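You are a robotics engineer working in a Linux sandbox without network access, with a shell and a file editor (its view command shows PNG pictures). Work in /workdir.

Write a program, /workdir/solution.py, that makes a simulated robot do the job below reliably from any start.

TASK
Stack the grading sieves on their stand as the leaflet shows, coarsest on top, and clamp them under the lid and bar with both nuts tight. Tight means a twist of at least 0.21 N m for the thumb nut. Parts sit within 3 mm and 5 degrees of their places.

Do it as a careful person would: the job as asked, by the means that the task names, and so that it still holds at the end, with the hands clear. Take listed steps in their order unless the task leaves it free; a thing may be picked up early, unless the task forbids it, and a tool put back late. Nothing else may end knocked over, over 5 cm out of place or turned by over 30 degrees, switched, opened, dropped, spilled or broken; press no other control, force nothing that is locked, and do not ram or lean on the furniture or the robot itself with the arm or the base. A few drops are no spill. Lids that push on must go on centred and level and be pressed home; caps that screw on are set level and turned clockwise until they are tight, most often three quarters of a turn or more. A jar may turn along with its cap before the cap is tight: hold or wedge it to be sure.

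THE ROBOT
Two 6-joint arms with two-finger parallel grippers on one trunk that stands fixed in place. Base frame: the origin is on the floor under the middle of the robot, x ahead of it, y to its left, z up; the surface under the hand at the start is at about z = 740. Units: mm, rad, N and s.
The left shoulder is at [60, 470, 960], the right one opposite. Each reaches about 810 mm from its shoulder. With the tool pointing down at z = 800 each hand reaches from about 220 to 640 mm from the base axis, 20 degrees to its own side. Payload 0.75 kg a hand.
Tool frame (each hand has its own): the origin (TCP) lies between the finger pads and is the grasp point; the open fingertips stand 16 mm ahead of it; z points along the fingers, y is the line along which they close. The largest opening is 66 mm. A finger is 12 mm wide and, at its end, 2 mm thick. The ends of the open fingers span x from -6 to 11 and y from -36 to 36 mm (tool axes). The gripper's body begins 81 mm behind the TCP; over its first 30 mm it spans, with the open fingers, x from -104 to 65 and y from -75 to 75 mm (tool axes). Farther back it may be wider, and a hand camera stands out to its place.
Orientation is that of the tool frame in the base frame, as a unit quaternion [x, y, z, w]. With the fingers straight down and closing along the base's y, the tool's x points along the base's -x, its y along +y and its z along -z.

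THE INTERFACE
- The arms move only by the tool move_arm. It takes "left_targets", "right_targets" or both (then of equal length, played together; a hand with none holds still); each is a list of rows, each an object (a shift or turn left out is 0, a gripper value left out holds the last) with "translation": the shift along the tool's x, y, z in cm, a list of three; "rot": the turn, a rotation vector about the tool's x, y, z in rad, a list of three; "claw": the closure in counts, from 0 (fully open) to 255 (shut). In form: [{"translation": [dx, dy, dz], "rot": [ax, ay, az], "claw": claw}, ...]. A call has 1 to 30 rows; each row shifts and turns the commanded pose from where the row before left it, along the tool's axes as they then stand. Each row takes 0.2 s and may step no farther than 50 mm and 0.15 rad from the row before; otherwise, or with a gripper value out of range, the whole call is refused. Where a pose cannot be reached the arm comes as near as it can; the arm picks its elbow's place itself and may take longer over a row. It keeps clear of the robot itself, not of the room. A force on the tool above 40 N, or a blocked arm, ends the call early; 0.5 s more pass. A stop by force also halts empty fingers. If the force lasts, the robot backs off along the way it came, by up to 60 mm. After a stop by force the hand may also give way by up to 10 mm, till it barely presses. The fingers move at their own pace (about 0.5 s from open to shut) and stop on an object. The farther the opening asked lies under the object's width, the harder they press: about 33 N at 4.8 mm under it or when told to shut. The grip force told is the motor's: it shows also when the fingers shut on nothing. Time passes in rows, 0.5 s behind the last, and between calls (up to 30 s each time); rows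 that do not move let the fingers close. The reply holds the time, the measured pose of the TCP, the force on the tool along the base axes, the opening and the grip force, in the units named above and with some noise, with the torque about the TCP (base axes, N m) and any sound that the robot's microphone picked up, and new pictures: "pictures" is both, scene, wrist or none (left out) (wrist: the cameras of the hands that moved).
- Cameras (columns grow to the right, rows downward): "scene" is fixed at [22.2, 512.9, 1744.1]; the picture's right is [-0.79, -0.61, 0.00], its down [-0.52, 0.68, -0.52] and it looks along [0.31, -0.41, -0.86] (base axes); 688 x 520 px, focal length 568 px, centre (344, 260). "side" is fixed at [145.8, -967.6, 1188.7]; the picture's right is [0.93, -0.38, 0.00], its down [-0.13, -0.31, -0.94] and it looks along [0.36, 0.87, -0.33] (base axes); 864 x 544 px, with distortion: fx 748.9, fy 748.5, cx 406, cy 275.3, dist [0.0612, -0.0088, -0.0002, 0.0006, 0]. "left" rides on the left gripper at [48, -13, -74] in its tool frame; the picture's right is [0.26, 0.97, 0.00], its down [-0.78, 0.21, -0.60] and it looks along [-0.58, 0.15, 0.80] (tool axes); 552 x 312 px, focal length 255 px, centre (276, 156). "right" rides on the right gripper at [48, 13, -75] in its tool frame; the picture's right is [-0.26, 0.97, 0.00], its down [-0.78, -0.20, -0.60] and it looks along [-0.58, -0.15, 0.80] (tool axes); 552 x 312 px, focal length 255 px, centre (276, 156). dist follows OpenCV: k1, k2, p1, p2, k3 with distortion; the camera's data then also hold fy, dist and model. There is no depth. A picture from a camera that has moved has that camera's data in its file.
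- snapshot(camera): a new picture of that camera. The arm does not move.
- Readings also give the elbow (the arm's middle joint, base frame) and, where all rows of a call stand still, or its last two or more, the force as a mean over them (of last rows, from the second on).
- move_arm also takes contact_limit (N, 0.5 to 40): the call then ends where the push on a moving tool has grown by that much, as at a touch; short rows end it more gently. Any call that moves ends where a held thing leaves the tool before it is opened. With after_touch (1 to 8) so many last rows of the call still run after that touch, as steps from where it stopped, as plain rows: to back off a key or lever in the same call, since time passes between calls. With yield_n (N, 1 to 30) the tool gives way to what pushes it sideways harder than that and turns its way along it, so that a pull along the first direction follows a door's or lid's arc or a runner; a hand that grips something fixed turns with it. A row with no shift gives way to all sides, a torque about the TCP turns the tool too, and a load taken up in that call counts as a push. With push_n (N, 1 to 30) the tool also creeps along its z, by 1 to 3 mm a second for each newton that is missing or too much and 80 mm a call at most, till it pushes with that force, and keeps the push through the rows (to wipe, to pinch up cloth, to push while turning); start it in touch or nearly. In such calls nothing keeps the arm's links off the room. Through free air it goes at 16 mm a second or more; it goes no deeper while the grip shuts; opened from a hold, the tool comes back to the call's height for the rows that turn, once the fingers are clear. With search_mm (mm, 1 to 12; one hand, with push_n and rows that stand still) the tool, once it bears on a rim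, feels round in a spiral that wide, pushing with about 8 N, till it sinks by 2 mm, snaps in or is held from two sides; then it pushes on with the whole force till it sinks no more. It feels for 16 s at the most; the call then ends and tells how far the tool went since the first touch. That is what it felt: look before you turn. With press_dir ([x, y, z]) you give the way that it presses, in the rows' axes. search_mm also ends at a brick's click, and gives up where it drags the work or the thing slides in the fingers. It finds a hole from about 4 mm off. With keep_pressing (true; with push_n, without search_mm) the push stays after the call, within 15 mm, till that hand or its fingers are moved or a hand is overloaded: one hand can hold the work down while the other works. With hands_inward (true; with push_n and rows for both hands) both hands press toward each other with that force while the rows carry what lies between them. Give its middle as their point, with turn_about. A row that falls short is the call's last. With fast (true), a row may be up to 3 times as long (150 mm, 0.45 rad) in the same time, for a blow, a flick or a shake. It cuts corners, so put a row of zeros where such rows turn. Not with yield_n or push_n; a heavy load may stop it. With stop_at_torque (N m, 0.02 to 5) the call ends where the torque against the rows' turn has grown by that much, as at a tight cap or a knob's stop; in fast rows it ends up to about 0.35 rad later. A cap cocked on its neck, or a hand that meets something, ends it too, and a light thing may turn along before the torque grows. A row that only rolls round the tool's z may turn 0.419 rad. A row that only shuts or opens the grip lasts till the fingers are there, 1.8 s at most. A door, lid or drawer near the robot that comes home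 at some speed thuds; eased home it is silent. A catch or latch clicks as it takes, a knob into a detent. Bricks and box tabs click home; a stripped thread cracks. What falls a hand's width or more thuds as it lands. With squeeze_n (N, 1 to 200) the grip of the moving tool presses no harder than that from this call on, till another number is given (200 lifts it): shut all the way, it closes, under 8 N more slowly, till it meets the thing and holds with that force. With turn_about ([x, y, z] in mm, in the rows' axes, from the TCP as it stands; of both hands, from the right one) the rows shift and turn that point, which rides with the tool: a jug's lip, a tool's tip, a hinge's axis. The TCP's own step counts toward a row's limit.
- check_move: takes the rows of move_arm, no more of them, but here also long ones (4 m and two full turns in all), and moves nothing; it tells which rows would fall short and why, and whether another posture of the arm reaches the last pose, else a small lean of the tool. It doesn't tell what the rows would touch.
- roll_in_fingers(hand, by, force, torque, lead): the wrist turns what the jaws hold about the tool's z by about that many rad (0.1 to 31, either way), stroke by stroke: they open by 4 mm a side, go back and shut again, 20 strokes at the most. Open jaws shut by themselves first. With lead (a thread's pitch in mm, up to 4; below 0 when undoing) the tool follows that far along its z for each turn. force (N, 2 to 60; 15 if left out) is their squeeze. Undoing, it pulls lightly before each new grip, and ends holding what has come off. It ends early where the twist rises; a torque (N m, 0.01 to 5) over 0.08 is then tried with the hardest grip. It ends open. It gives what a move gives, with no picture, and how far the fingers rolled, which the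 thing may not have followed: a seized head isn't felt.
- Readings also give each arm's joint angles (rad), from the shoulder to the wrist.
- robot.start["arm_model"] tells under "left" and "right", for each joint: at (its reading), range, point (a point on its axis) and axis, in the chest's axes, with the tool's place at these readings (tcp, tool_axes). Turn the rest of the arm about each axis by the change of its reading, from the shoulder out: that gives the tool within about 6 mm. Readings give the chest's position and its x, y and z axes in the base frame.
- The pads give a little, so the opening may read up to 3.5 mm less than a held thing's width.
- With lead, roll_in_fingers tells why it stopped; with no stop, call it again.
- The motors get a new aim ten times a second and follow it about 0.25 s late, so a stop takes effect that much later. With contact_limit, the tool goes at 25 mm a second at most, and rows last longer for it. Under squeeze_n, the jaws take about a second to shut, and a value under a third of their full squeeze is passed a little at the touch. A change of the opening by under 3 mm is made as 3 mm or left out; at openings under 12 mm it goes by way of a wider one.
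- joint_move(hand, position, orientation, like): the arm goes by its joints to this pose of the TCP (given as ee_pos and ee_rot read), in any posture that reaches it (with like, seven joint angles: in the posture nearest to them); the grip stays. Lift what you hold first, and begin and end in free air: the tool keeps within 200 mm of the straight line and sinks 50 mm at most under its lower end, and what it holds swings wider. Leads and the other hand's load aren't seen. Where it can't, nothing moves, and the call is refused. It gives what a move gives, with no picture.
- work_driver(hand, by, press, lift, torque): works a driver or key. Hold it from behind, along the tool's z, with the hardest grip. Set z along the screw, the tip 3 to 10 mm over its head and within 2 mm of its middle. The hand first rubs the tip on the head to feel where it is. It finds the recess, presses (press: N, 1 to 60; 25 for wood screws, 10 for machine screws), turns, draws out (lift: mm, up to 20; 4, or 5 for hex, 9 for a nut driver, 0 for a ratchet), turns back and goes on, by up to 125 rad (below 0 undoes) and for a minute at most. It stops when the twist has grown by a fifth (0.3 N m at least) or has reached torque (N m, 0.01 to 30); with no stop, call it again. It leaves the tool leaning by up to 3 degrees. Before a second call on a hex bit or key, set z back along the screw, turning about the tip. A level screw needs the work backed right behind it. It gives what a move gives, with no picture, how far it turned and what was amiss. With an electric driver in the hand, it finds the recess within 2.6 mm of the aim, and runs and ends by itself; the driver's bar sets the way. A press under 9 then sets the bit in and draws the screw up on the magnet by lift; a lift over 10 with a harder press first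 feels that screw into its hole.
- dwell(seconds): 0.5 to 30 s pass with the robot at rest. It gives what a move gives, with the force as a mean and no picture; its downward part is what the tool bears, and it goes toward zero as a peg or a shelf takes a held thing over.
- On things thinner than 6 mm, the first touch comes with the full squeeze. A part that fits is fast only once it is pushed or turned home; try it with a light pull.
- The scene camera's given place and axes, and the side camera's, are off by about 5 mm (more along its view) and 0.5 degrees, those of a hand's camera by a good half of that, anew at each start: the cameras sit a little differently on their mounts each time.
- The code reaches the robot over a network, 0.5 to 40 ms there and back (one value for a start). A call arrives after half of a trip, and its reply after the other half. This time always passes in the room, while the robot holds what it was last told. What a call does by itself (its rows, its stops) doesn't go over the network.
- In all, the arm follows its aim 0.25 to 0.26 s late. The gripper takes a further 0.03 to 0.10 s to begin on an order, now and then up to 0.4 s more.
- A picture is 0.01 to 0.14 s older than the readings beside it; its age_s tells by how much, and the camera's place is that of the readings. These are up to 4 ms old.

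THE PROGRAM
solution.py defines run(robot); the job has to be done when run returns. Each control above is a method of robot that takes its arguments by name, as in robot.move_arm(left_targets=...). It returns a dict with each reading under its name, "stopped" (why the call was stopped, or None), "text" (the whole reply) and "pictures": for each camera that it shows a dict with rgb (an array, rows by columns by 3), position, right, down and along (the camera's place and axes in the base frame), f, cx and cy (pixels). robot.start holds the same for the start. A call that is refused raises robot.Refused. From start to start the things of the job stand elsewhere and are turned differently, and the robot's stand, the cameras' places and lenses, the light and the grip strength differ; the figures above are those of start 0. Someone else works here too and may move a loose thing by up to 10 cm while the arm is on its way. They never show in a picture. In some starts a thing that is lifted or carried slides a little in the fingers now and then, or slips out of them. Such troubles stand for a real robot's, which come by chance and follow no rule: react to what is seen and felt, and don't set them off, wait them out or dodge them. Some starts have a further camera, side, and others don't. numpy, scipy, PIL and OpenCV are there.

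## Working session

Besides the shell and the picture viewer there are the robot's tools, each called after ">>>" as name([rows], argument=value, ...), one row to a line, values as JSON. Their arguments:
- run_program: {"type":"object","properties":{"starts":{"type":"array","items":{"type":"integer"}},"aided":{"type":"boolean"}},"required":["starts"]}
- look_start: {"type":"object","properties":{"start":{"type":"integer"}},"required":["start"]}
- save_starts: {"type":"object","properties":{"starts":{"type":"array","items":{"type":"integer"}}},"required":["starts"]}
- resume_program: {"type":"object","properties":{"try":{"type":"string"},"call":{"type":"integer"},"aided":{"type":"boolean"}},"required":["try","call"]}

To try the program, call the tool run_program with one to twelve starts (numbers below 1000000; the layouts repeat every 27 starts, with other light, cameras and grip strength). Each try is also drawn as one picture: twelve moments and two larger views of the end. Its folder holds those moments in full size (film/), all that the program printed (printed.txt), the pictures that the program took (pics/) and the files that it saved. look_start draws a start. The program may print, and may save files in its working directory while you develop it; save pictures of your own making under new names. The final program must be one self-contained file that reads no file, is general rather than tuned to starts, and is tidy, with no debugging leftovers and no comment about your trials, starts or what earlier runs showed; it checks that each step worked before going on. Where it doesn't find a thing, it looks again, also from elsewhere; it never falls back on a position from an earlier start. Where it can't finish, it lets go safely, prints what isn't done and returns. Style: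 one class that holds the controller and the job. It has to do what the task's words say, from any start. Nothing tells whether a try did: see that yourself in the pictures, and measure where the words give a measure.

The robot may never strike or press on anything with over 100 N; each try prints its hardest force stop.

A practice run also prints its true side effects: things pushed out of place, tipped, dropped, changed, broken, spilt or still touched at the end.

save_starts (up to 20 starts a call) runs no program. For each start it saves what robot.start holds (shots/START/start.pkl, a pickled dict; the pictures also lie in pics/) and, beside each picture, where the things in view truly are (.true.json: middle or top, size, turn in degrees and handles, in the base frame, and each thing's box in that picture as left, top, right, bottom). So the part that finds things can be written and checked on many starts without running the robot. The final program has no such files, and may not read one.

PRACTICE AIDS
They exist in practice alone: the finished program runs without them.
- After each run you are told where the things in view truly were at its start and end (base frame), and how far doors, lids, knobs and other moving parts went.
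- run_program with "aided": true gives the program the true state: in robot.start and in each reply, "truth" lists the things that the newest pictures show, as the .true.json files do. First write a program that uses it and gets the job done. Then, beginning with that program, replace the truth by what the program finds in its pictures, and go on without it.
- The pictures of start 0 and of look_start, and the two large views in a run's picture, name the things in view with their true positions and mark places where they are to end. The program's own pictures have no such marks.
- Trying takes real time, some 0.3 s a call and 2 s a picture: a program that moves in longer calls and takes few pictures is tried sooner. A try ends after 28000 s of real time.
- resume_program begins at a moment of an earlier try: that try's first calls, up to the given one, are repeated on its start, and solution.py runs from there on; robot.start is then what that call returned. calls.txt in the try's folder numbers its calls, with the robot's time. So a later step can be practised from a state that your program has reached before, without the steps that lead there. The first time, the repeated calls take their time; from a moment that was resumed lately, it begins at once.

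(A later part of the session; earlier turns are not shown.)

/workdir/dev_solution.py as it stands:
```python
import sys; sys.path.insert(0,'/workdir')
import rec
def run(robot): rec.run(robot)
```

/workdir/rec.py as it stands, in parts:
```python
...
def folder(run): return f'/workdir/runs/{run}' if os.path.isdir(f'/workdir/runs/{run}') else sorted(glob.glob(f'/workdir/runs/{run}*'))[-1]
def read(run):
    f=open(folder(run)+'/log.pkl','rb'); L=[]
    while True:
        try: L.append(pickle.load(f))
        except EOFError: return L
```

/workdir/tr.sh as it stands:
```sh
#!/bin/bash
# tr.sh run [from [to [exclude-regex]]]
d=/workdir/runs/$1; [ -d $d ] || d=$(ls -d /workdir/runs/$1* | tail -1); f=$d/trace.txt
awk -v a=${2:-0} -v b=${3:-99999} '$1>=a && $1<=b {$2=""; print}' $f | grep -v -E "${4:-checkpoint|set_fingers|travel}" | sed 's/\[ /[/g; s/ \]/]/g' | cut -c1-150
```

>>> run_program(starts=[120,115,100,122,123,126,113,111,101,102,103,105])

```text
start 120: the program ran to its end; ended at 1473 s after 837 calls; force stops 0; side effects: none; picture: runs/028_start120/film.png
truly, at the start (base frame, mm): sieve stand middle [523.0, 103.0, 854.0], turned -17.0 degrees; catch pan middle [326.0, 25.0, 754.0], turned 46.0 degrees; grading sieve middle [420.0, 496.0, 762.0], turned 84.0 degrees; grading sieve middle [422.0, -297.0, 762.0], turned -91.0 degrees; grading sieve middle [599.0, 506.0, 762.0], turned -41.0 degrees; grading sieve middle [495.0, -105.0, 762.0], turned 115.0 degrees; grading sieve middle [399.0, 314.0, 762.0], turned 103.0 degrees; grading sieve middle [566.0, 300.0, 762.0], turned -90.0 degrees; sieve lid middle [645.0, -324.0, 758.0], turned -125.0 degrees; clamp bar middle [324.0, -228.0, 760.0], turned -91.0 degrees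; thumb nut middle [291.0, 432.0, 751.0], turned 179.0 degrees; thumb nut middle [347.0, 136.0, 748.0], turned 53.0 degrees; parts board middle [459.0, -230.0, 747.0], turned -91.0 degrees; parts board middle [466.0, 368.0, 744.0], turned -90.0 degrees
truly, at the end (base frame, mm): sieve stand middle [369.0, 57.0, 854.0], turned 29.0 degrees; catch pan middle [370.0, 57.0, 774.0], turned 60.0 degrees; grading sieve middle [370.0, 57.0, 796.0], turned -75.0 degrees; grading sieve middle [370.0, 57.0, 818.0], turned 179.0 degrees; grading sieve middle [370.0, 57.0, 840.0], turned 162.0 degrees; grading sieve middle [370.0, 58.0, 862.0], turned -143.0 degrees; grading sieve middle [371.0, 58.0, 884.0], turned -39.0 degrees; grading sieve middle [371.0, 58.0, 906.0], turned 119.0 degrees; sieve lid middle [371.0, 58.0, 927.0], turned 84.0 degrees; clamp bar middle [371.0, 56.0, 946.0], turned -151.0 degrees; thumb nut middle [432.0, 92.0, 959.0], turned 55.0 degrees; thumb nut middle [306.0, 22.0, 959.0], turned -136.0 degrees; parts board middle [466.0, 368.0, 744.0], turned -90.0 degrees; parts board middle [459.0, -230.0, 747.0], turned -91.0 degrees
Setback: the second nut lies otherwise than it seemed
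The sieves are stacked and clamped.

start 115: the program ran to its end; ended at 1500 s after 849 calls; force stops 0; side effects: none; picture: runs/028_start115/film.png
truly, at the start (base frame, mm): sieve stand middle [647.0, 114.0, 854.0], turned -98.0 degrees; catch pan middle [446.0, -10.0, 760.0], turned -109.0 degrees; grading sieve middle [451.0, 580.0, 761.0], turned -156.0 degrees; grading sieve middle [541.0, -294.0, 762.0], turned -128.0 degrees; grading sieve middle [595.0, 528.0, 762.0], turned -15.0 degrees; grading sieve middle [663.0, -121.0, 762.0], turned -92.0 degrees; grading sieve middle [429.0, 251.0, 760.0], turned 95.0 degrees; grading sieve middle [638.0, 357.0, 762.0], turned -53.0 degrees; sieve lid middle [736.0, -293.0, 759.0], turned 27.0 degrees; clamp bar middle [426.0, -181.0, 760.0], turned -92.0 degrees; thumb nut middle [392.0, 159.0, 748.0], turned -4.0 degrees; thumb nut middle [525.0, 117.0, 748.0], turned 109.0 degrees; parts board middle [561.0, -185.0, 747.0], turned -92.0 degrees
truly, at the end (base frame, mm): sieve stand middle [467.0, 143.0, 854.0], turned -136.0 degrees; catch pan middle [468.0, 143.0, 774.0], turned -106.0 degrees; grading sieve middle [467.0, 143.0, 796.0], turned 31.0 degrees; grading sieve middle [467.0, 143.0, 818.0], turned -37.0 degrees; grading sieve middle [467.0, 143.0, 840.0], turned -160.0 degrees; grading sieve middle [467.0, 143.0, 862.0], turned -153.0 degrees; grading sieve middle [467.0, 143.0, 884.0], turned -78.0 degrees; grading sieve middle [468.0, 143.0, 906.0], turned -67.0 degrees; sieve lid middle [468.0, 143.0, 927.0], turned 56.0 degrees; clamp bar middle [466.0, 143.0, 946.0], turned -136.0 degrees; thumb nut middle [415.0, 93.0, 959.0], turned 149.0 degrees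; thumb nut middle [519.0, 193.0, 959.0], turned -48.0 degrees; parts board middle [549.0, 427.0, 744.0], turned -86.0 degrees; parts board middle [561.0, -186.0, 747.0], turned -92.0 degrees
The sieves are stacked and clamped.

start 100: the program ran to its end; ended at 1214 s after 702 calls; force stops 0; side effects: none; picture: runs/028_start100/film.png
truly, at the start (base frame, mm): sieve stand middle [536.0, 28.0, 854.0], turned -34.0 degrees; catch pan middle [468.0, -208.0, 762.0], turned -87.0 degrees; grading sieve middle [398.0, 455.0, 762.0], turned -57.0 degrees; grading sieve middle [475.0, -344.0, 762.0], turned -87.0 degrees; grading sieve middle [545.0, 399.0, 762.0], turned 69.0 degrees; grading sieve middle [604.0, -167.0, 762.0], turned -24.0 degrees; grading sieve middle [472.0, 246.0, 762.0], turned -87.0 degrees; grading sieve middle [607.0, 254.0, 762.0], turned -87.0 degrees; sieve lid middle [667.0, -420.0, 760.0], turned 85.0 degrees; clamp bar middle [372.0, -281.0, 760.0], turned -87.0 degrees; thumb nut middle [665.0, 346.0, 756.0], turned -140.0 degrees; thumb nut middle [366.0, 79.0, 748.0], turned 62.0 degrees; parts board middle [503.0, 316.0, 744.0], turned -87.0 degrees
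truly, at the end (base frame, mm): sieve stand middle [409.0, -18.0, 854.0], turned -72.0 degrees; catch pan middle [409.0, -17.0, 774.0], turned -12.0 degrees; grading sieve middle [410.0, -17.0, 796.0], turned -140.0 degrees; grading sieve middle [409.0, -17.0, 818.0], turned 32.0 degrees; grading sieve middle [409.0, -17.0, 840.0], turned -4.0 degrees; grading sieve middle [408.0, -17.0, 862.0], turned -41.0 degrees; grading sieve middle [408.0, -16.0, 884.0], turned -175.0 degrees; grading sieve middle [409.0, -17.0, 906.0], turned -51.0 degrees; sieve lid middle [409.0, -17.0, 927.0], turned -169.0 degrees; clamp bar middle [409.0, -19.0, 946.0], turned -71.0 degrees; thumb nut middle [386.0, 51.0, 959.0], turned -171.0 degrees; thumb nut middle [432.0, -86.0, 959.0], turned 8.0 degrees; parts board middle [503.0, 316.0, 744.0], turned -87.0 degrees; parts board middle [506.0, -274.0, 747.0], turned -87.0 degrees
The sieves are stacked and clamped.

start 122: the program ran to its end; ended at 1244 s after 715 calls; force stops 0; side effects: none; picture: runs/028_start122/film.png
truly, at the start (base frame, mm): sieve stand middle [583.0, 140.0, 854.0], turned -99.0 degrees; catch pan middle [460.0, -71.0, 762.0], turned -89.0 degrees; grading sieve middle [397.0, 578.0, 762.0], turned -126.0 degrees; grading sieve middle [524.0, -269.0, 762.0], turned 78.0 degrees; grading sieve middle [672.0, 594.0, 762.0], turned -141.0 degrees; grading sieve middle [595.0, -69.0, 762.0], turned -89.0 degrees; grading sieve middle [471.0, 356.0, 762.0], turned 144.0 degrees; grading sieve middle [616.0, 393.0, 762.0], turned -89.0 degrees; sieve lid middle [676.0, -220.0, 759.0], turned 56.0 degrees; clamp bar middle [361.0, -140.0, 760.0], turned -89.0 degrees; thumb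 nut middle [448.0, 159.0, 748.0], turned 109.0 degrees; thumb nut middle [352.0, 194.0, 748.0], turned 133.0 degrees; parts board middle [496.0, -138.0, 747.0], turned -89.0 degrees
truly, at the end (base frame, mm): sieve stand middle [426.0, 179.0, 854.0], turned -173.0 degrees; catch pan middle [426.0, 180.0, 774.0], turned -139.0 degrees; grading sieve middle [426.0, 180.0, 796.0], turned 149.0 degrees; grading sieve middle [426.0, 181.0, 818.0], turned -54.0 degrees; grading sieve middle [426.0, 180.0, 840.0], turned -73.0 degrees; grading sieve middle [426.0, 180.0, 862.0], turned 14.0 degrees; grading sieve middle [425.0, 180.0, 884.0], turned 10.0 degrees; grading sieve middle [426.0, 179.0, 906.0], turned -105.0 degrees; sieve lid middle [426.0, 179.0, 927.0], turned 51.0 degrees; clamp bar middle [426.0, 179.0, 946.0], turned 8.0 degrees; thumb nut middle [497.0, 189.0, 959.0], turned -22.0 degrees; thumb nut middle [354.0, 170.0, 959.0], turned 12.0 degrees; parts board middle [515.0, 460.0, 744.0], turned -89.0 degrees; parts board middle [496.0, -138.0, 747.0], turned -89.0 degrees
The sieves are stacked and clamped.

start 123: the program ran to its end; ended at 1183 s after 666 calls; force stops 0; side effects: none; picture: runs/028_start123/film.png
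truly, at the start (base frame, mm): sieve stand middle [510.0, 100.0, 854.0], turned -21.0 degrees; catch pan middle [406.0, -100.0, 762.0], turned -90.0 degrees; grading sieve middle [425.0, 535.0, 762.0], turned -89.0 degrees; grading sieve middle [431.0, -288.0, 762.0], turned -93.0 degrees; grading sieve middle [590.0, 609.0, 761.0], turned -40.0 degrees; grading sieve middle [541.0, -99.0, 762.0], turned -90.0 degrees; grading sieve middle [410.0, 299.0, 762.0], turned -96.0 degrees; grading sieve middle [616.0, 432.0, 762.0], turned 93.0 degrees; sieve lid middle [572.0, -301.0, 760.0], turned 2.0 degrees; clamp bar middle [307.0, -168.0, 760.0], turned -90.0 degrees; thumb nut middle [298.0, 533.0, 756.0], turned -44.0 degrees; thumb nut middle [348.0, 202.0, 748.0], turned 18.0 degrees; parts board middle [464.0, 444.0, 744.0], turned -89.0 degrees; parts board middle [442.0, -167.0, 747.0], turned -90.0 degrees; leaflet middle [754.0, 118.0, 873.0], turned -92.0 degrees
truly, at the end (base frame, mm): sieve stand middle [359.0, 104.0, 854.0], turned 0.0 degrees; catch pan middle [359.0, 104.0, 774.0], turned 45.0 degrees; grading sieve middle [359.0, 103.0, 796.0], turned -146.0 degrees; grading sieve middle [358.0, 103.0, 818.0], turned 83.0 degrees; grading sieve middle [358.0, 103.0, 840.0], turned -51.0 degrees; grading sieve middle [358.0, 103.0, 862.0], turned 30.0 degrees; grading sieve middle [359.0, 102.0, 884.0], turned 122.0 degrees; grading sieve middle [359.0, 103.0, 906.0], turned -53.0 degrees; sieve lid middle [360.0, 103.0, 927.0], turned 6.0 degrees; clamp bar middle [360.0, 104.0, 946.0], turned -179.0 degrees; thumb nut middle [431.0, 104.0, 959.0], turned -72.0 degrees; thumb nut middle [287.0, 103.0, 959.0], turned -126.0 degrees; parts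 board middle [464.0, 444.0, 744.0], turned -89.0 degrees; parts board middle [442.0, -167.0, 747.0], turned -90.0 degrees
The sieves are stacked and clamped.

start 126: the program ran to its end; ended at 1386 s after 747 calls; force stops 1, the hardest at 40 N; side effects: none; picture: runs/028_start126/film.png
truly, at the start (base frame, mm): sieve stand middle [544.0, 173.0, 854.0], turned 3.0 degrees; catch pan middle [370.0, 66.0, 754.0], turned -101.0 degrees; grading sieve middle [469.0, 564.0, 762.0], turned -88.0 degrees; grading sieve middle [453.0, -295.0, 762.0], turned 26.0 degrees; grading sieve middle [618.0, 666.0, 761.0], turned -148.0 degrees; grading sieve middle [603.0, -60.0, 762.0], turned 71.0 degrees; grading sieve middle [380.0, 425.0, 762.0], turned 59.0 degrees; grading sieve middle [608.0, 432.0, 762.0], turned -88.0 degrees; sieve lid middle [602.0, -272.0, 760.0], turned -63.0 degrees; clamp bar middle [362.0, -153.0, 760.0], turned -91.0 degrees; thumb nut middle [366.0, 262.0, 748.0], turned 88.0 degrees; thumb nut middle [389.0, 202.0, 748.0], turned -10.0 degrees; parts board middle [497.0, -154.0, 747.0], turned -91.0 degrees; parts board middle [506.0, 497.0, 744.0], turned -88.0 degrees
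truly, at the end (base frame, mm): sieve stand middle [432.0, 229.0, 854.0], turned -24.0 degrees; catch pan middle [432.0, 229.0, 774.0], turned -130.0 degrees; grading sieve middle [432.0, 230.0, 796.0], turned -126.0 degrees; grading sieve middle [432.0, 230.0, 818.0], turned -61.0 degrees; grading sieve middle [432.0, 230.0, 840.0], turned -106.0 degrees; grading sieve middle [432.0, 231.0, 862.0], turned -11.0 degrees; grading sieve middle [432.0, 231.0, 884.0], turned 43.0 degrees; grading sieve middle [432.0, 232.0, 906.0], turned -111.0 degrees; sieve lid middle [432.0, 232.0, 927.0], turned 136.0 degrees; clamp bar middle [432.0, 229.0, 946.0], turned -23.0 degrees; thumb nut middle [498.0, 200.0, 959.0], turned 60.0 degrees; thumb nut middle [366.0, 258.0, 959.0], turned -51.0 degrees; parts board middle [506.0, 497.0, 744.0], turned -88.0 degrees; parts board middle [497.0, -154.0, 747.0], turned -91.0 degrees
Setback: the first nut was not at its place
The sieves are stacked and clamped.

start 113: the program ran to its end; ended at 1437 s after 836 calls; force stops 0; side effects: none; picture: runs/028_start113/film.png
truly, at the start (base frame, mm): sieve stand middle [551.0, 49.0, 854.0], turned 1.0 degrees; catch pan middle [461.0, -161.0, 762.0], turned -47.0 degrees; grading sieve middle [500.0, 442.0, 762.0], turned -164.0 degrees; grading sieve middle [479.0, -358.0, 762.0], turned -86.0 degrees; grading sieve middle [694.0, 419.0, 761.0], turned -41.0 degrees; grading sieve middle [604.0, -213.0, 762.0], turned -86.0 degrees; grading sieve middle [569.0, 229.0, 762.0], turned 140.0 degrees; grading sieve middle [362.0, 72.0, 754.0], turned -38.0 degrees; sieve lid middle [650.0, -394.0, 760.0], turned 49.0 degrees; clamp bar middle [375.0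, -297.0, 760.0], turned -86.0 degrees; thumb nut middle [327.0, 203.0, 748.0], turned -146.0 degrees; thumb nut middle [341.0, 423.0, 749.0], turned -170.0 degrees; parts board middle [509.0, -288.0, 747.0], turned -86.0 degrees
truly, at the end (base frame, mm): sieve stand middle [399.0, 14.0, 854.0], turned 78.0 degrees; catch pan middle [400.0, 14.0, 774.0], turned 44.0 degrees; grading sieve middle [400.0, 14.0, 796.0], turned 88.0 degrees; grading sieve middle [401.0, 14.0, 818.0], turned 2.0 degrees; grading sieve middle [402.0, 14.0, 840.0], turned -61.0 degrees; grading sieve middle [402.0, 14.0, 862.0], turned -57.0 degrees; grading sieve middle [403.0, 14.0, 884.0], turned 163.0 degrees; grading sieve middle [403.0, 13.0, 906.0], turned -103.0 degrees; sieve lid middle [404.0, 13.0, 927.0], turned 127.0 degrees; clamp bar middle [398.0, 14.0, 946.0], turned -102.0 degrees; thumb nut middle [384.0, -56.0, 959.0], turned -120.0 degrees; thumb nut middle [415.0, 85.0, 959.0], turned 141.0 degrees; parts board middle [516.0, 318.0, 744.0], turned -90.0 degrees; parts board middle [509.0, -288.0, 747.0], turned -86.0 degrees
The sieves are stacked and clamped.

start 111: the program ran to its end; ended at 1209 s after 680 calls; force stops 0; side effects: none; picture: runs/028_start111/film.png
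truly, at the start (base frame, mm): sieve stand middle [446.0, -24.0, 854.0], turned -167.0 degrees; catch pan middle [381.0, -214.0, 762.0], turned -90.0 degrees; grading sieve middle [334.0, 460.0, 762.0], turned 54.0 degrees; grading sieve middle [397.0, -451.0, 760.0], turned -61.0 degrees; grading sieve middle [515.0, 440.0, 762.0], turned -116.0 degrees; grading sieve middle [516.0, -214.0, 762.0], turned -90.0 degrees; grading sieve middle [354.0, 253.0, 762.0], turned -91.0 degrees; grading sieve middle [489.0, 251.0, 762.0], turned -91.0 degrees; sieve lid middle [591.0, -374.0, 759.0], turned -28.0 degrees; clamp bar middle [281.0, -282.0, 760.0], turned -90.0 degrees; thumb nut middle [346.0, 106.0, 748.0], turned 10.0 degrees; thumb nut middle [524.0, 99.0, 748.0], turned -74.0 degrees; parts board middle [416.0, -282.0, 747.0], turned -90.0 degrees; parts board middle [391.0, 321.0, 744.0], turned -91.0 degrees; leaflet middle [696.0, 18.0, 873.0], turned -90.0 degrees
truly, at the end (base frame, mm): sieve stand middle [378.0, 37.0, 854.0], turned -137.0 degrees; catch pan middle [379.0, 37.0, 774.0], turned 173.0 degrees; grading sieve middle [378.0, 38.0, 796.0], turned -94.0 degrees; grading sieve middle [378.0, 38.0, 818.0], turned -170.0 degrees; grading sieve middle [378.0, 38.0, 840.0], turned 97.0 degrees; grading sieve middle [378.0, 38.0, 862.0], turned 102.0 degrees; grading sieve middle [377.0, 38.0, 884.0], turned 118.0 degrees; grading sieve middle [377.0, 38.0, 906.0], turned 105.0 degrees; sieve lid middle [377.0, 38.0, 927.0], turned 14.0 degrees; clamp bar middle [379.0, 37.0, 946.0], turned -137.0 degrees; thumb nut middle [431.0, 86.0, 959.0], turned 79.0 degrees; thumb nut middle [326.0, -12.0, 959.0], turned 101.0 degrees; parts board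 middle [391.0, 321.0, 744.0], turned -91.0 degrees; parts board middle [416.0, -282.0, 747.0], turned -90.0 degrees
Setback: the first nut was not at its place
Setback: the blue lies otherwise than it seemed
The sieves are stacked and clamped.

start 101: the program ran to its end; ended at 1146 s after 668 calls; force stops 0; side effects: none; picture: runs/028_start101/film.png
truly, at the start (base frame, mm): sieve stand middle [519.0, -6.0, 854.0], turned -80.0 degrees; catch pan middle [412.0, -231.0, 762.0], turned -88.0 degrees; grading sieve middle [301.0, 409.0, 762.0], turned 62.0 degrees; grading sieve middle [352.0, -30.0, 754.0], turned 34.0 degrees; grading sieve middle [555.0, 434.0, 762.0], turned -81.0 degrees; grading sieve middle [547.0, -226.0, 762.0], turned -88.0 degrees; grading sieve middle [403.0, 272.0, 762.0], turned -90.0 degrees; grading sieve middle [538.0, 271.0, 762.0], turned -90.0 degrees; sieve lid middle [504.0, -413.0, 760.0], turned -90.0 degrees; clamp bar middle [314.0, -302.0, 760.0], turned -88.0 degrees; thumb nut middle [397.0, 98.0, 748.0], turned -85.0 degrees; thumb nut middle [454.0, 406.0, 756.0], turned 100.0 degrees; parts board middle [449.0, -297.0, 747.0], turned -88.0 degrees; parts board middle [438.0, 340.0, 744.0], turned -90.0 degrees
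truly, at the end (base frame, mm): sieve stand middle [396.0, -14.0, 854.0], turned -75.0 degrees; catch pan middle [396.0, -14.0, 774.0], turned -5.0 degrees; grading sieve middle [396.0, -13.0, 796.0], turned -22.0 degrees; grading sieve middle [395.0, -13.0, 818.0], turned 121.0 degrees; grading sieve middle [395.0, -13.0, 840.0], turned -163.0 degrees; grading sieve middle [395.0, -13.0, 862.0], turned -5.0 degrees; grading sieve middle [395.0, -13.0, 884.0], turned 179.0 degrees; grading sieve middle [395.0, -13.0, 906.0], turned 149.0 degrees; sieve lid middle [395.0, -14.0, 927.0], turned 15.0 degrees; clamp bar middle [397.0, -14.0, 946.0], turned -75.0 degrees; thumb nut middle [414.0, -83.0, 959.0], turned -4.0 degrees; thumb nut middle [377.0, 56.0, 959.0], turned 67.0 degrees; parts board middle [438.0, 340.0, 744.0], turned -90.0 degrees; parts board middle [449.0, -297.0, 747.0], turned -88.0 degrees
The sieves are stacked and clamped.

start 102: the program ran to its end; ended at 1132 s after 656 calls; force stops 0; side effects: none; picture: runs/028_start102/film.png
truly, at the start (base frame, mm): sieve stand middle [538.0, 1.0, 854.0], turned -85.0 degrees; catch pan middle [359.0, -64.0, 754.0], turned 8.0 degrees; grading sieve middle [409.0, 411.0, 762.0], turned -89.0 degrees; grading sieve middle [432.0, -396.0, 762.0], turned 75.0 degrees; grading sieve middle [574.0, 424.0, 762.0], turned 131.0 degrees; grading sieve middle [554.0, -231.0, 762.0], turned -86.0 degrees; grading sieve middle [413.0, 275.0, 762.0], turned -89.0 degrees; grading sieve middle [548.0, 279.0, 762.0], turned -89.0 degrees; sieve lid middle [563.0, -366.0, 760.0], turned -86.0 degrees; clamp bar middle [324.0, -314.0, 760.0], turned -86.0 degrees; thumb nut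 middle [294.0, 342.0, 756.0], turned 44.0 degrees; thumb nut middle [363.0, 48.0, 748.0], turned 126.0 degrees; parts board middle [458.0, -305.0, 747.0], turned -86.0 degrees; parts board middle [446.0, 344.0, 744.0], turned -89.0 degrees; leaflet middle [749.0, -25.0, 873.0], turned -89.0 degrees
truly, at the end (base frame, mm): sieve stand middle [390.0, 3.0, 854.0], turned -85.0 degrees; catch pan middle [390.0, 2.0, 774.0], turned 19.0 degrees; grading sieve middle [390.0, 2.0, 796.0], turned 148.0 degrees; grading sieve middle [390.0, 2.0, 818.0], turned 178.0 degrees; grading sieve middle [390.0, 2.0, 840.0], turned 36.0 degrees; grading sieve middle [390.0, 3.0, 862.0], turned -12.0 degrees; grading sieve middle [390.0, 3.0, 884.0], turned 173.0 degrees; grading sieve middle [390.0, 4.0, 906.0], turned 158.0 degrees; sieve lid middle [391.0, 4.0, 927.0], turned 6.0 degrees; clamp bar middle [389.0, 3.0, 946.0], turned -85.0 degrees; thumb nut middle [384.0, 74.0, 959.0], turned -73.0 degrees; thumb nut middle [396.0, -69.0, 959.0], turned 121.0 degrees; parts board middle [446.0, 344.0, 744.0], turned -89.0 degrees; parts board middle [458.0, -305.0, 747.0], turned -86.0 degrees
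The sieves are stacked and clamped.

start 103: the program ran to its end; ended at 1165 s after 676 calls; force stops 0; side effects: none; picture: runs/028_start103/film.png
truly, at the start (base frame, mm): sieve stand middle [537.0, 14.0, 854.0], turned -106.0 degrees; catch pan middle [355.0, -64.0, 754.0], turned 179.0 degrees; grading sieve middle [393.0, 494.0, 762.0], turned 82.0 degrees; grading sieve middle [441.0, -413.0, 762.0], turned 45.0 degrees; grading sieve middle [582.0, 456.0, 762.0], turned -134.0 degrees; grading sieve middle [536.0, -241.0, 762.0], turned 159.0 degrees; grading sieve middle [405.0, 270.0, 762.0], turned -90.0 degrees; grading sieve middle [548.0, 277.0, 762.0], turned -81.0 degrees; sieve lid middle [582.0, -467.0, 759.0], turned 80.0 degrees; clamp bar middle [313.0, -308.0, 760.0], turned -89.0 degrees; thumb nut middle [314.0, 252.0, 756.0], turned -91.0 degrees; thumb nut middle [390.0, 26.0, 748.0], turned 59.0 degrees; parts board middle [448.0, -305.0, 747.0], turned -89.0 degrees; parts board middle [440.0, 338.0, 744.0], turned -90.0 degrees; leaflet middle [748.0, -3.0, 873.0], turned -92.0 degrees
truly, at the end (base frame, mm): sieve stand middle [375.0, 32.0, 854.0], turned -121.0 degrees; catch pan middle [375.0, 31.0, 774.0], turned -134.0 degrees; grading sieve middle [375.0, 31.0, 796.0], turned -44.0 degrees; grading sieve middle [376.0, 31.0, 818.0], turned 72.0 degrees; grading sieve middle [375.0, 32.0, 840.0], turned 91.0 degrees; grading sieve middle [375.0, 32.0, 862.0], turned -142.0 degrees; grading sieve middle [375.0, 32.0, 884.0], turned 136.0 degrees; grading sieve middle [374.0, 32.0, 906.0], turned 117.0 degrees; sieve lid middle [374.0, 33.0, 927.0], turned 139.0 degrees; clamp bar middle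 [374.0, 31.0, 946.0], turned -121.0 degrees; thumb nut middle [412.0, 93.0, 959.0], turned 143.0 degrees; thumb nut middle [338.0, -30.0, 959.0], turned 98.0 degrees; parts board middle [440.0, 338.0, 744.0], turned -90.0 degrees; parts board middle [448.0, -305.0, 747.0], turned -89.0 degrees
Setback: the pan was not at its place
The sieves are stacked and clamped.

start 105: the program ran to its end; ended at 1236 s after 710 calls; force stops 0; side effects: none; picture: runs/028_start105/film.png
truly, at the start (base frame, mm): sieve stand middle [533.0, 202.0, 854.0], turned -87.0 degrees; catch pan middle [414.0, -59.0, 762.0], turned -86.0 degrees; grading sieve middle [424.0, 611.0, 762.0], turned -92.0 degrees; grading sieve middle [422.0, -195.0, 762.0], turned -86.0 degrees; grading sieve middle [559.0, 605.0, 762.0], turned -92.0 degrees; grading sieve middle [548.0, -51.0, 762.0], turned -86.0 degrees; grading sieve middle [346.0, 208.0, 754.0], turned -161.0 degrees; grading sieve middle [554.0, 470.0, 762.0], turned -92.0 degrees; sieve lid middle [611.0, -207.0, 760.0], turned -159.0 degrees; clamp bar middle [318.0, -133.0, 760.0], turned -86.0 degrees; thumb nut middle [466.0, 410.0, 756.0], turned -172.0 degrees; thumb nut middle [476.0, 345.0, 748.0], turned 115.0 degrees; parts board middle [453.0, -125.0, 747.0], turned -86.0 degrees; leaflet middle [754.0, 200.0, 873.0], turned -92.0 degrees; parts board middle [456.0, 542.0, 744.0], turned -92.0 degrees
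truly, at the end (base frame, mm): sieve stand middle [484.0, 213.0, 854.0], turned -119.0 degrees; catch pan middle [484.0, 212.0, 774.0], turned -31.0 degrees; grading sieve middle [484.0, 212.0, 796.0], turned 136.0 degrees; grading sieve middle [485.0, 212.0, 818.0], turned 3.0 degrees; grading sieve middle [485.0, 212.0, 840.0], turned 112.0 degrees; grading sieve middle [485.0, 212.0, 862.0], turned -113.0 degrees; grading sieve middle [485.0, 212.0, 884.0], turned -135.0 degrees; grading sieve middle [485.0, 212.0, 906.0], turned 135.0 degrees; sieve lid middle [485.0, 212.0, 927.0], turned 11.0 degrees; clamp bar middle [484.0, 214.0, 946.0], turned 61.0 degrees; thumb nut middle [519.0, 276.0, 959.0], turned 31.0 degrees; thumb nut middle [449.0, 150.0, 959.0], turned -81.0 degrees; parts board middle [456.0, 542.0, 744.0], turned -92.0 degrees; parts board middle [453.0, -125.0, 747.0], turned -86.0 degrees
The sieves are stacked and clamped.
```

```bash
cd /workdir && cp dev_solution.py solution.py && grep -n -i "stop" runs/028_start126/calls.txt | grep -v stop_at | head; sed -n 1,3p runs/028_start126/calls.txt | cut -c1-200; ls runs/028_start113/pics | tail -3; df -h /workdir | tail -1
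```

```text
1 2.6 s move_arm
2 5.7 s move_arm
3 6.5 s joint_move
876_left.png
888_left.json
888_left.png
/dev/vda        252G   23G   59G  28% /
```

>>> run_program(starts=[113,126], aided=true)

```text
start 113: the program ran to its end; ended at 1421 s after 844 calls; force stops 0; side effects: none; picture: runs/029_start113/film.png
truly, at the start (base frame, mm): sieve stand middle [551.0, 49.0, 854.0], turned 1.0 degrees; catch pan middle [461.0, -161.0, 762.0], turned -47.0 degrees; grading sieve middle [500.0, 442.0, 762.0], turned -164.0 degrees; grading sieve middle [479.0, -358.0, 762.0], turned -86.0 degrees; grading sieve middle [694.0, 419.0, 761.0], turned -41.0 degrees; grading sieve middle [604.0, -213.0, 762.0], turned -86.0 degrees; grading sieve middle [569.0, 229.0, 762.0], turned 140.0 degrees; grading sieve middle [362.0, 72.0, 754.0], turned -38.0 degrees; sieve lid middle [650.0, -394.0, 760.0], turned 49.0 degrees; clamp bar middle [375.0, -297.0, 760.0], turned -86.0 degrees; thumb nut middle [327.0, 203.0, 748.0], turned -146.0 degrees; thumb nut middle [341.0, 423.0, 749.0], turned -170.0 degrees; parts board middle [509.0, -288.0, 747.0], turned -86.0 degrees
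truly, at the end (base frame, mm): sieve stand middle [385.0, 8.0, 854.0], turned 84.0 degrees; catch pan middle [385.0, 8.0, 774.0], turned 43.0 degrees; grading sieve middle [386.0, 9.0, 796.0], turned 91.0 degrees; grading sieve middle [385.0, 9.0, 818.0], turned -14.0 degrees; grading sieve middle [385.0, 8.0, 840.0], turned -55.0 degrees; grading sieve middle [385.0, 8.0, 862.0], turned -104.0 degrees; grading sieve middle [384.0, 7.0, 884.0], turned 170.0 degrees; grading sieve middle [384.0, 7.0, 906.0], turned -55.0 degrees; sieve lid middle [385.0, 7.0, 927.0], turned 132.0 degrees; clamp bar middle [385.0, 8.0, 946.0], turned -96.0 degrees; thumb nut middle [377.0, -63.0, 959.0], turned 145.0 degrees; thumb nut middle [392.0, 80.0, 959.0], turned 102.0 degrees; parts board middle [516.0, 318.0, 744.0], turned -90.0 degrees; parts board middle [509.0, -288.0, 747.0], turned -86.0 degrees
The sieves are stacked and clamped.
real 2567 s cpu 155 s

start 126: the program ran to its end; ended at 1336 s after 748 calls; force stops 0; side effects: none; picture: runs/029_start126/film.png
truly, at the start (base frame, mm): sieve stand middle [544.0, 173.0, 854.0], turned 3.0 degrees; catch pan middle [370.0, 66.0, 754.0], turned -101.0 degrees; grading sieve middle [469.0, 564.0, 762.0], turned -88.0 degrees; grading sieve middle [453.0, -295.0, 762.0], turned 26.0 degrees; grading sieve middle [618.0, 666.0, 761.0], turned -148.0 degrees; grading sieve middle [603.0, -60.0, 762.0], turned 71.0 degrees; grading sieve middle [380.0, 425.0, 762.0], turned 59.0 degrees; grading sieve middle [608.0, 432.0, 762.0], turned -88.0 degrees; sieve lid middle [602.0, -272.0, 760.0], turned -63.0 degrees; clamp bar middle [362.0, -153.0, 760.0], turned -91.0 degrees; thumb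 nut middle [366.0, 262.0, 748.0], turned 88.0 degrees; thumb nut middle [389.0, 202.0, 748.0], turned -10.0 degrees; parts board middle [497.0, -154.0, 747.0], turned -91.0 degrees; parts board middle [506.0, 497.0, 744.0], turned -88.0 degrees
truly, at the end (base frame, mm): sieve stand middle [425.0, 222.0, 854.0], turned -30.0 degrees; catch pan middle [426.0, 222.0, 774.0], turned 159.0 degrees; grading sieve middle [426.0, 223.0, 796.0], turned -130.0 degrees; grading sieve middle [426.0, 223.0, 818.0], turned -119.0 degrees; grading sieve middle [426.0, 224.0, 840.0], turned -112.0 degrees; grading sieve middle [426.0, 224.0, 862.0], turned 170.0 degrees; grading sieve middle [426.0, 225.0, 884.0], turned 6.0 degrees; grading sieve middle [426.0, 225.0, 906.0], turned -116.0 degrees; sieve lid middle [426.0, 225.0, 927.0], turned 118.0 degrees; clamp bar middle [425.0, 223.0, 946.0], turned -30.0 degrees; thumb nut middle [488.0, 187.0, 959.0], turned 113.0 degrees; thumb nut middle [363.0, 258.0, 959.0], turned -59.0 degrees; parts board middle [506.0, 497.0, 744.0], turned -88.0 degrees; parts board middle [497.0, -154.0, 747.0], turned -91.0 degrees
Setback: the first nut is not on its stud
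Setback: the second nut has moved out of the middle of the hand
The sieves are stacked and clamped.
real 2462 s cpu 246 s
```

```bash
cd /workdir && export OMP_NUM_THREADS=1 && cat t52.py; python t52.py 029_start126 029_start113; n=$(grep 'mount lid' runs/029_start126/trace.txt | head -1 | awk '{print $1}'); ./tr.sh 029_start126 $n $((n+75)) 'checkpoint|set_fingers|held|travel|settle'
```

```text
"estimated against true offsets from the axis after each mount"
import rec,sys,numpy as np,pickle,glob,collections
A=collections.defaultdict(list)
for run in sys.argv[1:]:
    L=rec.read(run); tr=open(rec.folder(run)+'/trace.txt').read().split('\n'); f=int(tr[0].split()[0])
    for n in [int(l.split()[0]) for l in tr if 'checkpoint mount' in l]:
        S=pickle.load(open(rec.folder(run)+'/state_%d.pkl'%n,'rb'))
        for i in range(n-f,0,-1):
            T=L[i][2].get('truth') if isinstance(L[i][2],dict) else None
            if T and any('stand' in t['name'] for t in T): break
        s=[t for t in T if 'stand' in t['name']][0]; c=np.array(s['centre'])
        top=[p for p in S['layers'] if p.seated][-1]
        if top.kind=='bar': continue
        t=max([t for t in T if np.hypot(*(np.array(t['centre'])-c)[:2])<20 and t is not s],key=lambda t:t['centre'][2])
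        arm=S['active']; r=(c-arm.shoulder)[:2]; r/=np.linalg.norm(r); R=np.array([r,[-r[1]*arm.sign,r[0]*arm.sign]])
        A[top.name].append(np.r_[R@(top.place-S['stand'].place)[:2],R@(np.array(t['centre'])-c)[:2],(top.place-S['stand'].place)[:2],(np.array(t['centre'])-c)[:2]])
np.set_printoptions(precision=2)
for k,a in A.items():
    a=np.array(a); print('%7s'%k,len(a),'radial est/true',a[:,:4].mean(0),'sd',a[:,:4].std(0),'xy est/true',a[:,4:].mean(0),'err sd',(a[:,:2]-a[:,2:4]).std(0))
    pan 2 radial est/true [-0.78  0.5   0.    0.  ] sd [0.15 0.58 0.   0.  ] xy est/true [-0.78 -0.69  0.    0.  ] err sd [0.15 0.58]
 purple 2 radial est/true [ 0.87  0.96  0.71 -0.68] sd [0.19 0.47 0.13 0.14] xy est/true [-0.13 -1.24  1.    0.  ] err sd [0.32 0.6 ]
   blue 2 radial est/true [-1.11 -0.03  0.14 -0.14] sd [0.4  0.35 0.69 0.7 ] xy est/true [-0.86  0.37  0.    1.  ] err sd [0.29 0.35]
  green 2 radial est/true [ 0.21  0.93 -0.41 -0.29] sd [0.83 0.24 0.41 0.29] xy est/true [-0.63 -0.88  0.    0.5 ] err sd [1.24 0.52]
 yellow 2 radial est/true [ 0.1   0.16  0.98 -0.55] sd [0.38 1.51 0.98 0.55] xy est/true [ 0.11 -0.8   1.    0.5 ] err sd [0.6  0.96]
 orange 2 radial est/true [-0.07 -0.52  0.04 -2.22] sd [0.79 0.06 0.3  0.01] xy est/true [0.21 0.3  1.5  1.5 ] err sd [0.5  0.07]
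    red 2 radial est/true [ 0.36 -0.93 -0.39 -1.68] sd [0.84 0.41 0.68 0.29] xy est/true [0.83 0.24 1.   1.5 ] err sd [1.52 0.11]
    lid 2 radial est/true [-0.23  0.3   0.28 -0.14] sd [0.18 0.38 1.11 0.43] xy est/true [-0.4   0.07  0.5  -1.  ] err sd [0.93 0.8 ]
401  mount lid
401  shift lid left
401  take lid plan(right lean 20 strain 1.0)
406  sight lid [611.8 -271.3 746.5] d[1.3 -1.9 -1.5] t0.2 y0.0 m0.99 s0.77 err[9.8 0.7 -1.] T0/-63.0
406  sight lid [611.9 -271.4 746.3] d[1.4 -1.9 -1.7] t0.5 y-0.0 m0.99 s0.77 err[9.8 0.7 -1.2] T0/-63.0
408  sight lid [611.1 -271.2 746.] d[-0.7 0.2 -2.] t0.1 y0.0 m0.99 s0.67 err[9. 0.9 -1.5] T0/-63.0
408  sight lid [611.1 -271.2 745.9] d[-0.7 0.2 -0.6] t0.5 y0.0 m0.97 s0.66 err[9. 0.9 -1.6] T0/-63.0
408  grasp lid plan(right lean 20 strain 1.0) 45
418  sight lid [610.8 -272.4 788.] d[1. -0.5 -0.5] t0.3 y-0.2 m0.81 s0.35 err[9.8 1.6 -1.5] T1/-63.0
418  set_down [408. 64. 740.]
420  sight lid [406.6 64.9 787.7] d[-0. -0. 0.] t0.4 y60.4 m0.81 s0.35 err[8.7 1.9 -1.8] T1/-2.0
420  sight lid [406.6 64.9 787.7] d[-0. -0. 0.] t0.4 y60.4 m0.81 s0.35 err[8.6 1.9 -1.8] T1/-2.0
423  let_go
426  sight lid [403.7 65.9 736.8] d[-3.4 -0.1 -3.2] t0.2 y60.4 m1.00 s0.68 err[7.6 0.9 -3.7] T0/-3.0
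426  sight lid [403.7 66. 736.6] d[-3.4 -0.1 -0.7] t0.5 y60.4 m1.00 s0.68 err[7.6 0.9 -3.9] T0/-3.0
426  see_support lid plan(left lean 0 strain 0.0)
431  sight red [432.4 232.1 892.8] d[-1. 1.1 0.1] t0.2 y-25.2 m0.70 s0.70 err[4.4 1.1 1.3] T0/-112.0
431  best_sight studs [432.1 229.9 739.3] d[-2.2 -0.6 -1.5] t0.1 y-24.9 m0.87 s0.87 err[5.2 -0.1 -0.2] T0/-25.0
434  sight red [434.3 231.3 892.2] d[1.9 -0.8 -0.6] t0.2 y-25.2 m0.77 s0.57 err[6.2 0.3 0.7] T0/-112.0
434  take lid plan(left lean 0 strain 0.0)
437  sight lid [403.4 65.4 738.2] d[-0.2 -0.5 -1.8] t0.1 y-149.6 m0.89 s0.67 err[7.4 0.4 -2.3] T0/-3.0
437  sight lid [403.4 65.4 738.2] d[-0.3 -0.5 1.4] t0.4 y-149.6 m0.90 s0.69 err[7.5 0.4 -2.3] T0/-3.0
439  sight lid [403.6 65.1 737.6] d[0.2 -0.3 -2.4] t0.3 y-149.6 m0.94 s0.61 err[7.7 0.2 -2.9] T0/-3.0
439  sight lid [403.6 65.1 737.5] d[0.2 -0.3 -0.7] t0.7 y-149.6 m0.94 s0.62 err[7.7 0.1 -3.] T0/-3.0
439  grasp lid plan(left lean 0 strain 0.0) 45
445  sight lid [405.6 66.3 781.2] d[1.1 0.9 0.2] t0.6 y-149.6 m0.91 s0.36 err[8.7 0.4 -1.3] T0/-3.0
445  bring lid
448  sight lid [468.6 308.9 944.1] d[0. -0. -0.] t0.4 y-24.3 m0.81 s0.32 err[5.6 -0. -1.4] T1/122.0
448  sight lid [468.6 309. 944.1] d[0. 0. -0.1] t0.6 y-24.3 m0.84 s0.33 err[5.7 0. -1.4] T1/122.0
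450  nest lid [0. 0. 0.]
451  sight lid [434.2 232.3 924.3] d[-0. 0. -0.] t0.1 y-24.6 m0.95 s0.38 err[5.2 -0.7 -2.2] T1/122.0
451  sight lid [434.2 232.3 924.3] d[-0. 0. -0.] t0.1 y-24.6 m0.95 s0.38 err[5.2 -0.7 -2.2] T1/122.0
455  sight lid [435. 231.9 913.5] d[0.1 -0. 0.] t0.5 y-24.9 m0.93 s0.37 err[5.8 -0.2 -1.] T0/122.0
455  sight lid [435. 231.8 913.5] d[0.1 -0. 0.] t0.7 y-24.9 m0.93 s0.37 err[5.8 -0.2 -1.] T0/122.0
455  misfit lid -0.3 [-0.3 -0. 0.] [0.7 0.5 -0.7]
455  sway left [-1. -2.7 -0.]
456  sway left [-0.7 -2.4 -0.]
457  let_go
460  sight lid [434.8 231. 913.7] d[-0.2 -0.2 0.2] t0.3 y-24.8 m0.97 s0.65 err[6.8 0. -0.8] T0/122.0
460  sight lid [434.9 231. 913.6] d[-0.2 -0.2 0.1] t0.7 y-24.8 m0.96 s0.64 err[6.7 0. -0.9] T0/122.0
460  misfit lid -0.3 [-0.1 -0. 0.] [0.5 -0.3 -0.5]
460  centre lid plan(left lean 0 strain 0.0)
460  grasp lid plan(left lean 0 strain 0.0) 0
465  sight lid [434.6 230.6 913.8] d[-0. -0.1 -0.4] t0.9 y-24.8 m0.93 s0.39 err[6.4 -0.4 -0.7] T0/122.0
465  sway left [-0.7 -1.4 -0.]
466  sway left [-0.3 -1.7 -0.]
467  sway left [-0.9 0.3 -0.]
468  let_go
471  sight lid [434. 229.2 913.2] d[0.5 0.6 -0.6] t0.3 y-24.6 m0.96 s0.64 err[5.9 0.2 -1.3] T0/122.0
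471  sight lid [434. 229.2 913.2] d[0.4 0.7 -0.6] t0.7 y-24.6 m0.96 s0.64 err[5.8 0.2 -1.3] T0/122.0
471  misfit lid -0.7 [-0.2 0. 0.] [-0.3 -2.1 -1.]
472  mount bar
472  see_support bar plan(left lean 20 strain 1.9)
475  sight lid [434.3 229. 913.7] d[0.3 -0.2 -0.5] t0.3 y-24.6 m0.98 s0.94 err[6.2 -0. -0.8] T0/122.0
475  best_sight studs [433.2 229.8 738.6] d[-2.9 1.7 -1.1] t0.0 y-24.8 m0.82 s0.82 err[6.2 -0.3 -0.9] T0/-25.0
```

```bash
cd /workdir && export OMP_NUM_THREADS=1 && cat > t60.py <<'E'
"true lid and bar offsets from the stand's axis, whenever they change, from the lid's release on"
import rec,sys,numpy as np
for run in sys.argv[1:]:
    L=rec.read(run); tr=[l.split() for l in open(rec.folder(run)+'/trace.txt')]; f=int(tr[0][0])
    n0=[int(w[0]) for w in tr if w[2:4]==['mount','bar']]
    if not n0: continue
    out=[]; last=None
    for n in range(n0[0],len(L)+f):
        T=L[n-f][2].get('truth') if isinstance(L[n-f][2],dict) else None
        s=[t for t in T or [] if 'stand' in t['name']]; l=[t for t in T or [] if 'lid' in t['name']]
        if s and l:
            d=(np.array(l[0]['centre'])-s[0]['centre'])[:2]; ev=[w[2]+(w[3][:3] if w[2] in('tighten','slip_on','mount') else '') for w in tr if int(w[0])<=n and w[2] in('mount','slip_on','feel','let_go','tighten','stroke')][-1]
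            if last is None or np.abs(d-last).max()>(1 if '-a' not in sys.argv else 0): out.append('%d%s(%d,%d)'%(n,ev,*d)); last=d
    print(run,*out,'end(%d,%d)'%tuple(d),flush=True)
E
python t60.py 029_start126 029_start113 $(ls runs | grep -E '^02[67]'); ./tr.sh 029_start126 490 750 'checkpoint|set_fingers|held|travel|settle|sight|misfit' | head -90
```

```text
029_start126 472mountbar(1,-1) 587stroke(1,1) 588stroke(-3,2) 593stroke(-1,2) 716stroke(1,3) end(1,3)
029_start113 614mountbar(0,-1) end(0,-1)
026_start23 454mountbar(0,-1) end(0,-1)
026_start25 411mountbar(0,0) end(0,-1)
026_start29 445mountbar(0,0) end(1,-1)
026_start30 415mountbar(1,0) end(2,0)
026_start34 1021mountbar(-1,1) end(0,1)
026_start36 410mountbar(-1,-1) end(0,-1)
026_start39 521mountbar(0,1) end(1,1)
026_start41 517mountbar(1,0) end(1,1)
026_start43 504mountbar(-1,-2) 767stroke(0,0) end(0,0)
026_start45 516mountbar(1,0) 715stroke(2,2) end(2,2)
026_start46 448mountbar(1,0) end(2,0)
026_start47 419mountbar(0,2) end(0,1)
027_start54 484mountbar(-1,0) end(-1,-1)
027_start55 435mountbar(0,0) end(1,0)
027_start59 523mountbar(-1,-1) end(-1,-1)
027_start60 420mountbar(-1,1) end(0,1)
027_start61 593mountbar(0,0) end(1,0)
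027_start62 417mountbar(0,2) end(0,2)
027_start64 420mountbar(-1,0) end(-1,0)
027_start65 573mountbar(1,1) end(0,1)
027_start66 500mountbar(0,0) end(0,0)
027_start67 404mountbar(1,0) end(1,1)
027_start69 466mountbar(1,1) end(2,1)
027_start71 469mountbar(0,0) 656stroke(2,0) end(2,0)
490  bring bar
494  slip_on bar
501  let_go
504  centre bar plan(left lean 20 strain 1.9)
504  mount first nut
504  see_support first nut plan(left lean 0 strain 0.2)
509  see_tip first nut
509  take first nut plan(left lean 0 strain 0.2)
514  grasp first nut plan(left lean 0 strain 0.2) 45
522  bring first nut
526  slip_on first nut
534  let_go
537  centre first nut plan(left lean 0 strain 0.2)
537  tighten first nut
541  centre_camera left first nut
542  roll True q-0.30 M [0.0, 0.08, -0.02] w 54.9
545  camera [-3.7 3.8 0.8]
551  roll True q-2.75 M [0.16, 0.25, 0.04] w 30.8
554  stroke left first nut 5.60 0.20 -> False
557  roll True q-2.75 M [0.15, 0.22, 0.05] w 30.8
560  stroke left first nut 5.60 0.20 -> False
563  roll True q-2.75 M [0.02, 0.05, 0.07] w 30.1
566  stroke left first nut 5.60 0.20 -> False
569  roll True q-2.75 M [0.12, 0.24, 0.06] w 30.4
572  stroke left first nut 5.60 0.20 -> False
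576  roll True q-2.74 M [0.09, 0.23, 0.02] w 31.1
579  stroke left first nut 5.60 0.20 -> False
582  roll True q-2.74 M [0.13, 0.3, 0.05] w 30.1
585  stroke left first nut 5.60 0.20 -> False
589  roll False q-2.74 M [-0.25, -0.2, -0.02] w 0.0
591  !! stroke RuntimeError('the first nut is not on its stud')
591  recover
594  find_stack
601  tighten first nut
605  centre_camera left first nut
606  roll True q-0.29 M [0.02, 0.08, 0.04] w 54.9
609  camera [-3.8 3.8 0.8]
612  STOPPED stopped in row 3 (left hand): the torque grew by the amount asked; the commanded pose is now the measured one
613  roll False q2.54 M [-0.25, -0.2, -0.11] w 30.1
616  stroke left first nut 5.60 0.20 -> True
623  STOPPED stopped in row 9 (left hand): the torque grew by the amount asked; the commanded pose is now the measured one
624  roll False q2.51 M [-0.06, 0.05, -0.06] w 30.1
627  stroke left first nut 0.80 0.05 -> True
628  mount second nut
628  see_support second nut plan(left lean 0 strain 0.1)
634  see_tip second nut
634  take second nut plan(left lean 0 strain 0.1)
639  grasp second nut plan(left lean 0 strain 0.1) 45
649  bring second nut
653  slip_on second nut
658  let_go
661  centre second nut plan(left lean 0 strain 0.1)
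661  tighten second nut
665  centre_camera left second nut
666  roll True q-0.29 M [-0.07, -0.09, 0.02] w 54.9
669  camera [-3.8 3.6 0.8]
673  roll True q-2.74 M [0.07, 0.19, 0.02] w 31.1
676  stroke left second nut 5.60 0.20 -> False
679  roll True q-2.76 M [-0.12, -0.02, 0.03] w 30.1
682  stroke left second nut 5.60 0.20 -> False
686  roll True q-2.74 M [-0.13, -0.01, 0.07] w 30.4
689  stroke left second nut 5.60 0.20 -> False
694  roll True q-2.75 M [-0.02, 0.05, 0.05] w 31.1
697  stroke left second nut 5.60 0.20 -> False
701  roll True q-2.76 M [-0.01, 0.05, 0.05] w 30.1
704  stroke left second nut 5.60 0.20 -> False
708  roll True q-2.75 M [0.01, -0.03, 0.01] w 30.4
711  stroke left second nut 5.60 0.20 -> False
714  STOPPED stopped in row 27 (left hand): the torque grew by the amount asked; the commanded pose is now the measured one
715  roll False q-2.24 M [-0.05, -0.36, 0.03] w 27.3
717  !! stroke RuntimeError('the second nut has moved out of the middle of the hand')
717  recover
720  tighten second nut
725  centre_camera left second nut
726  roll True q-0.30 M [-0.13, -0.04, 0.0] w 54.9
729  camera [-3.7 3.9 0.8]
733  STOPPED stopped in row 3 (left hand): the torque grew by the amount asked; the commanded pose is now the measured one
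734  roll False q2.73 M [-0.1, -0.29, -0.2] w 30.1
737  stroke left second nut 5.60 0.20 -> True
741  STOPPED stopped in row 4 (left hand): the torque grew by the amount asked; the commanded pose is now the measured one
742  roll False q2.72 M [0.08, -0.05, -0.1] w 30.1
745  stroke left second nut 0.80 0.05 -> True
```

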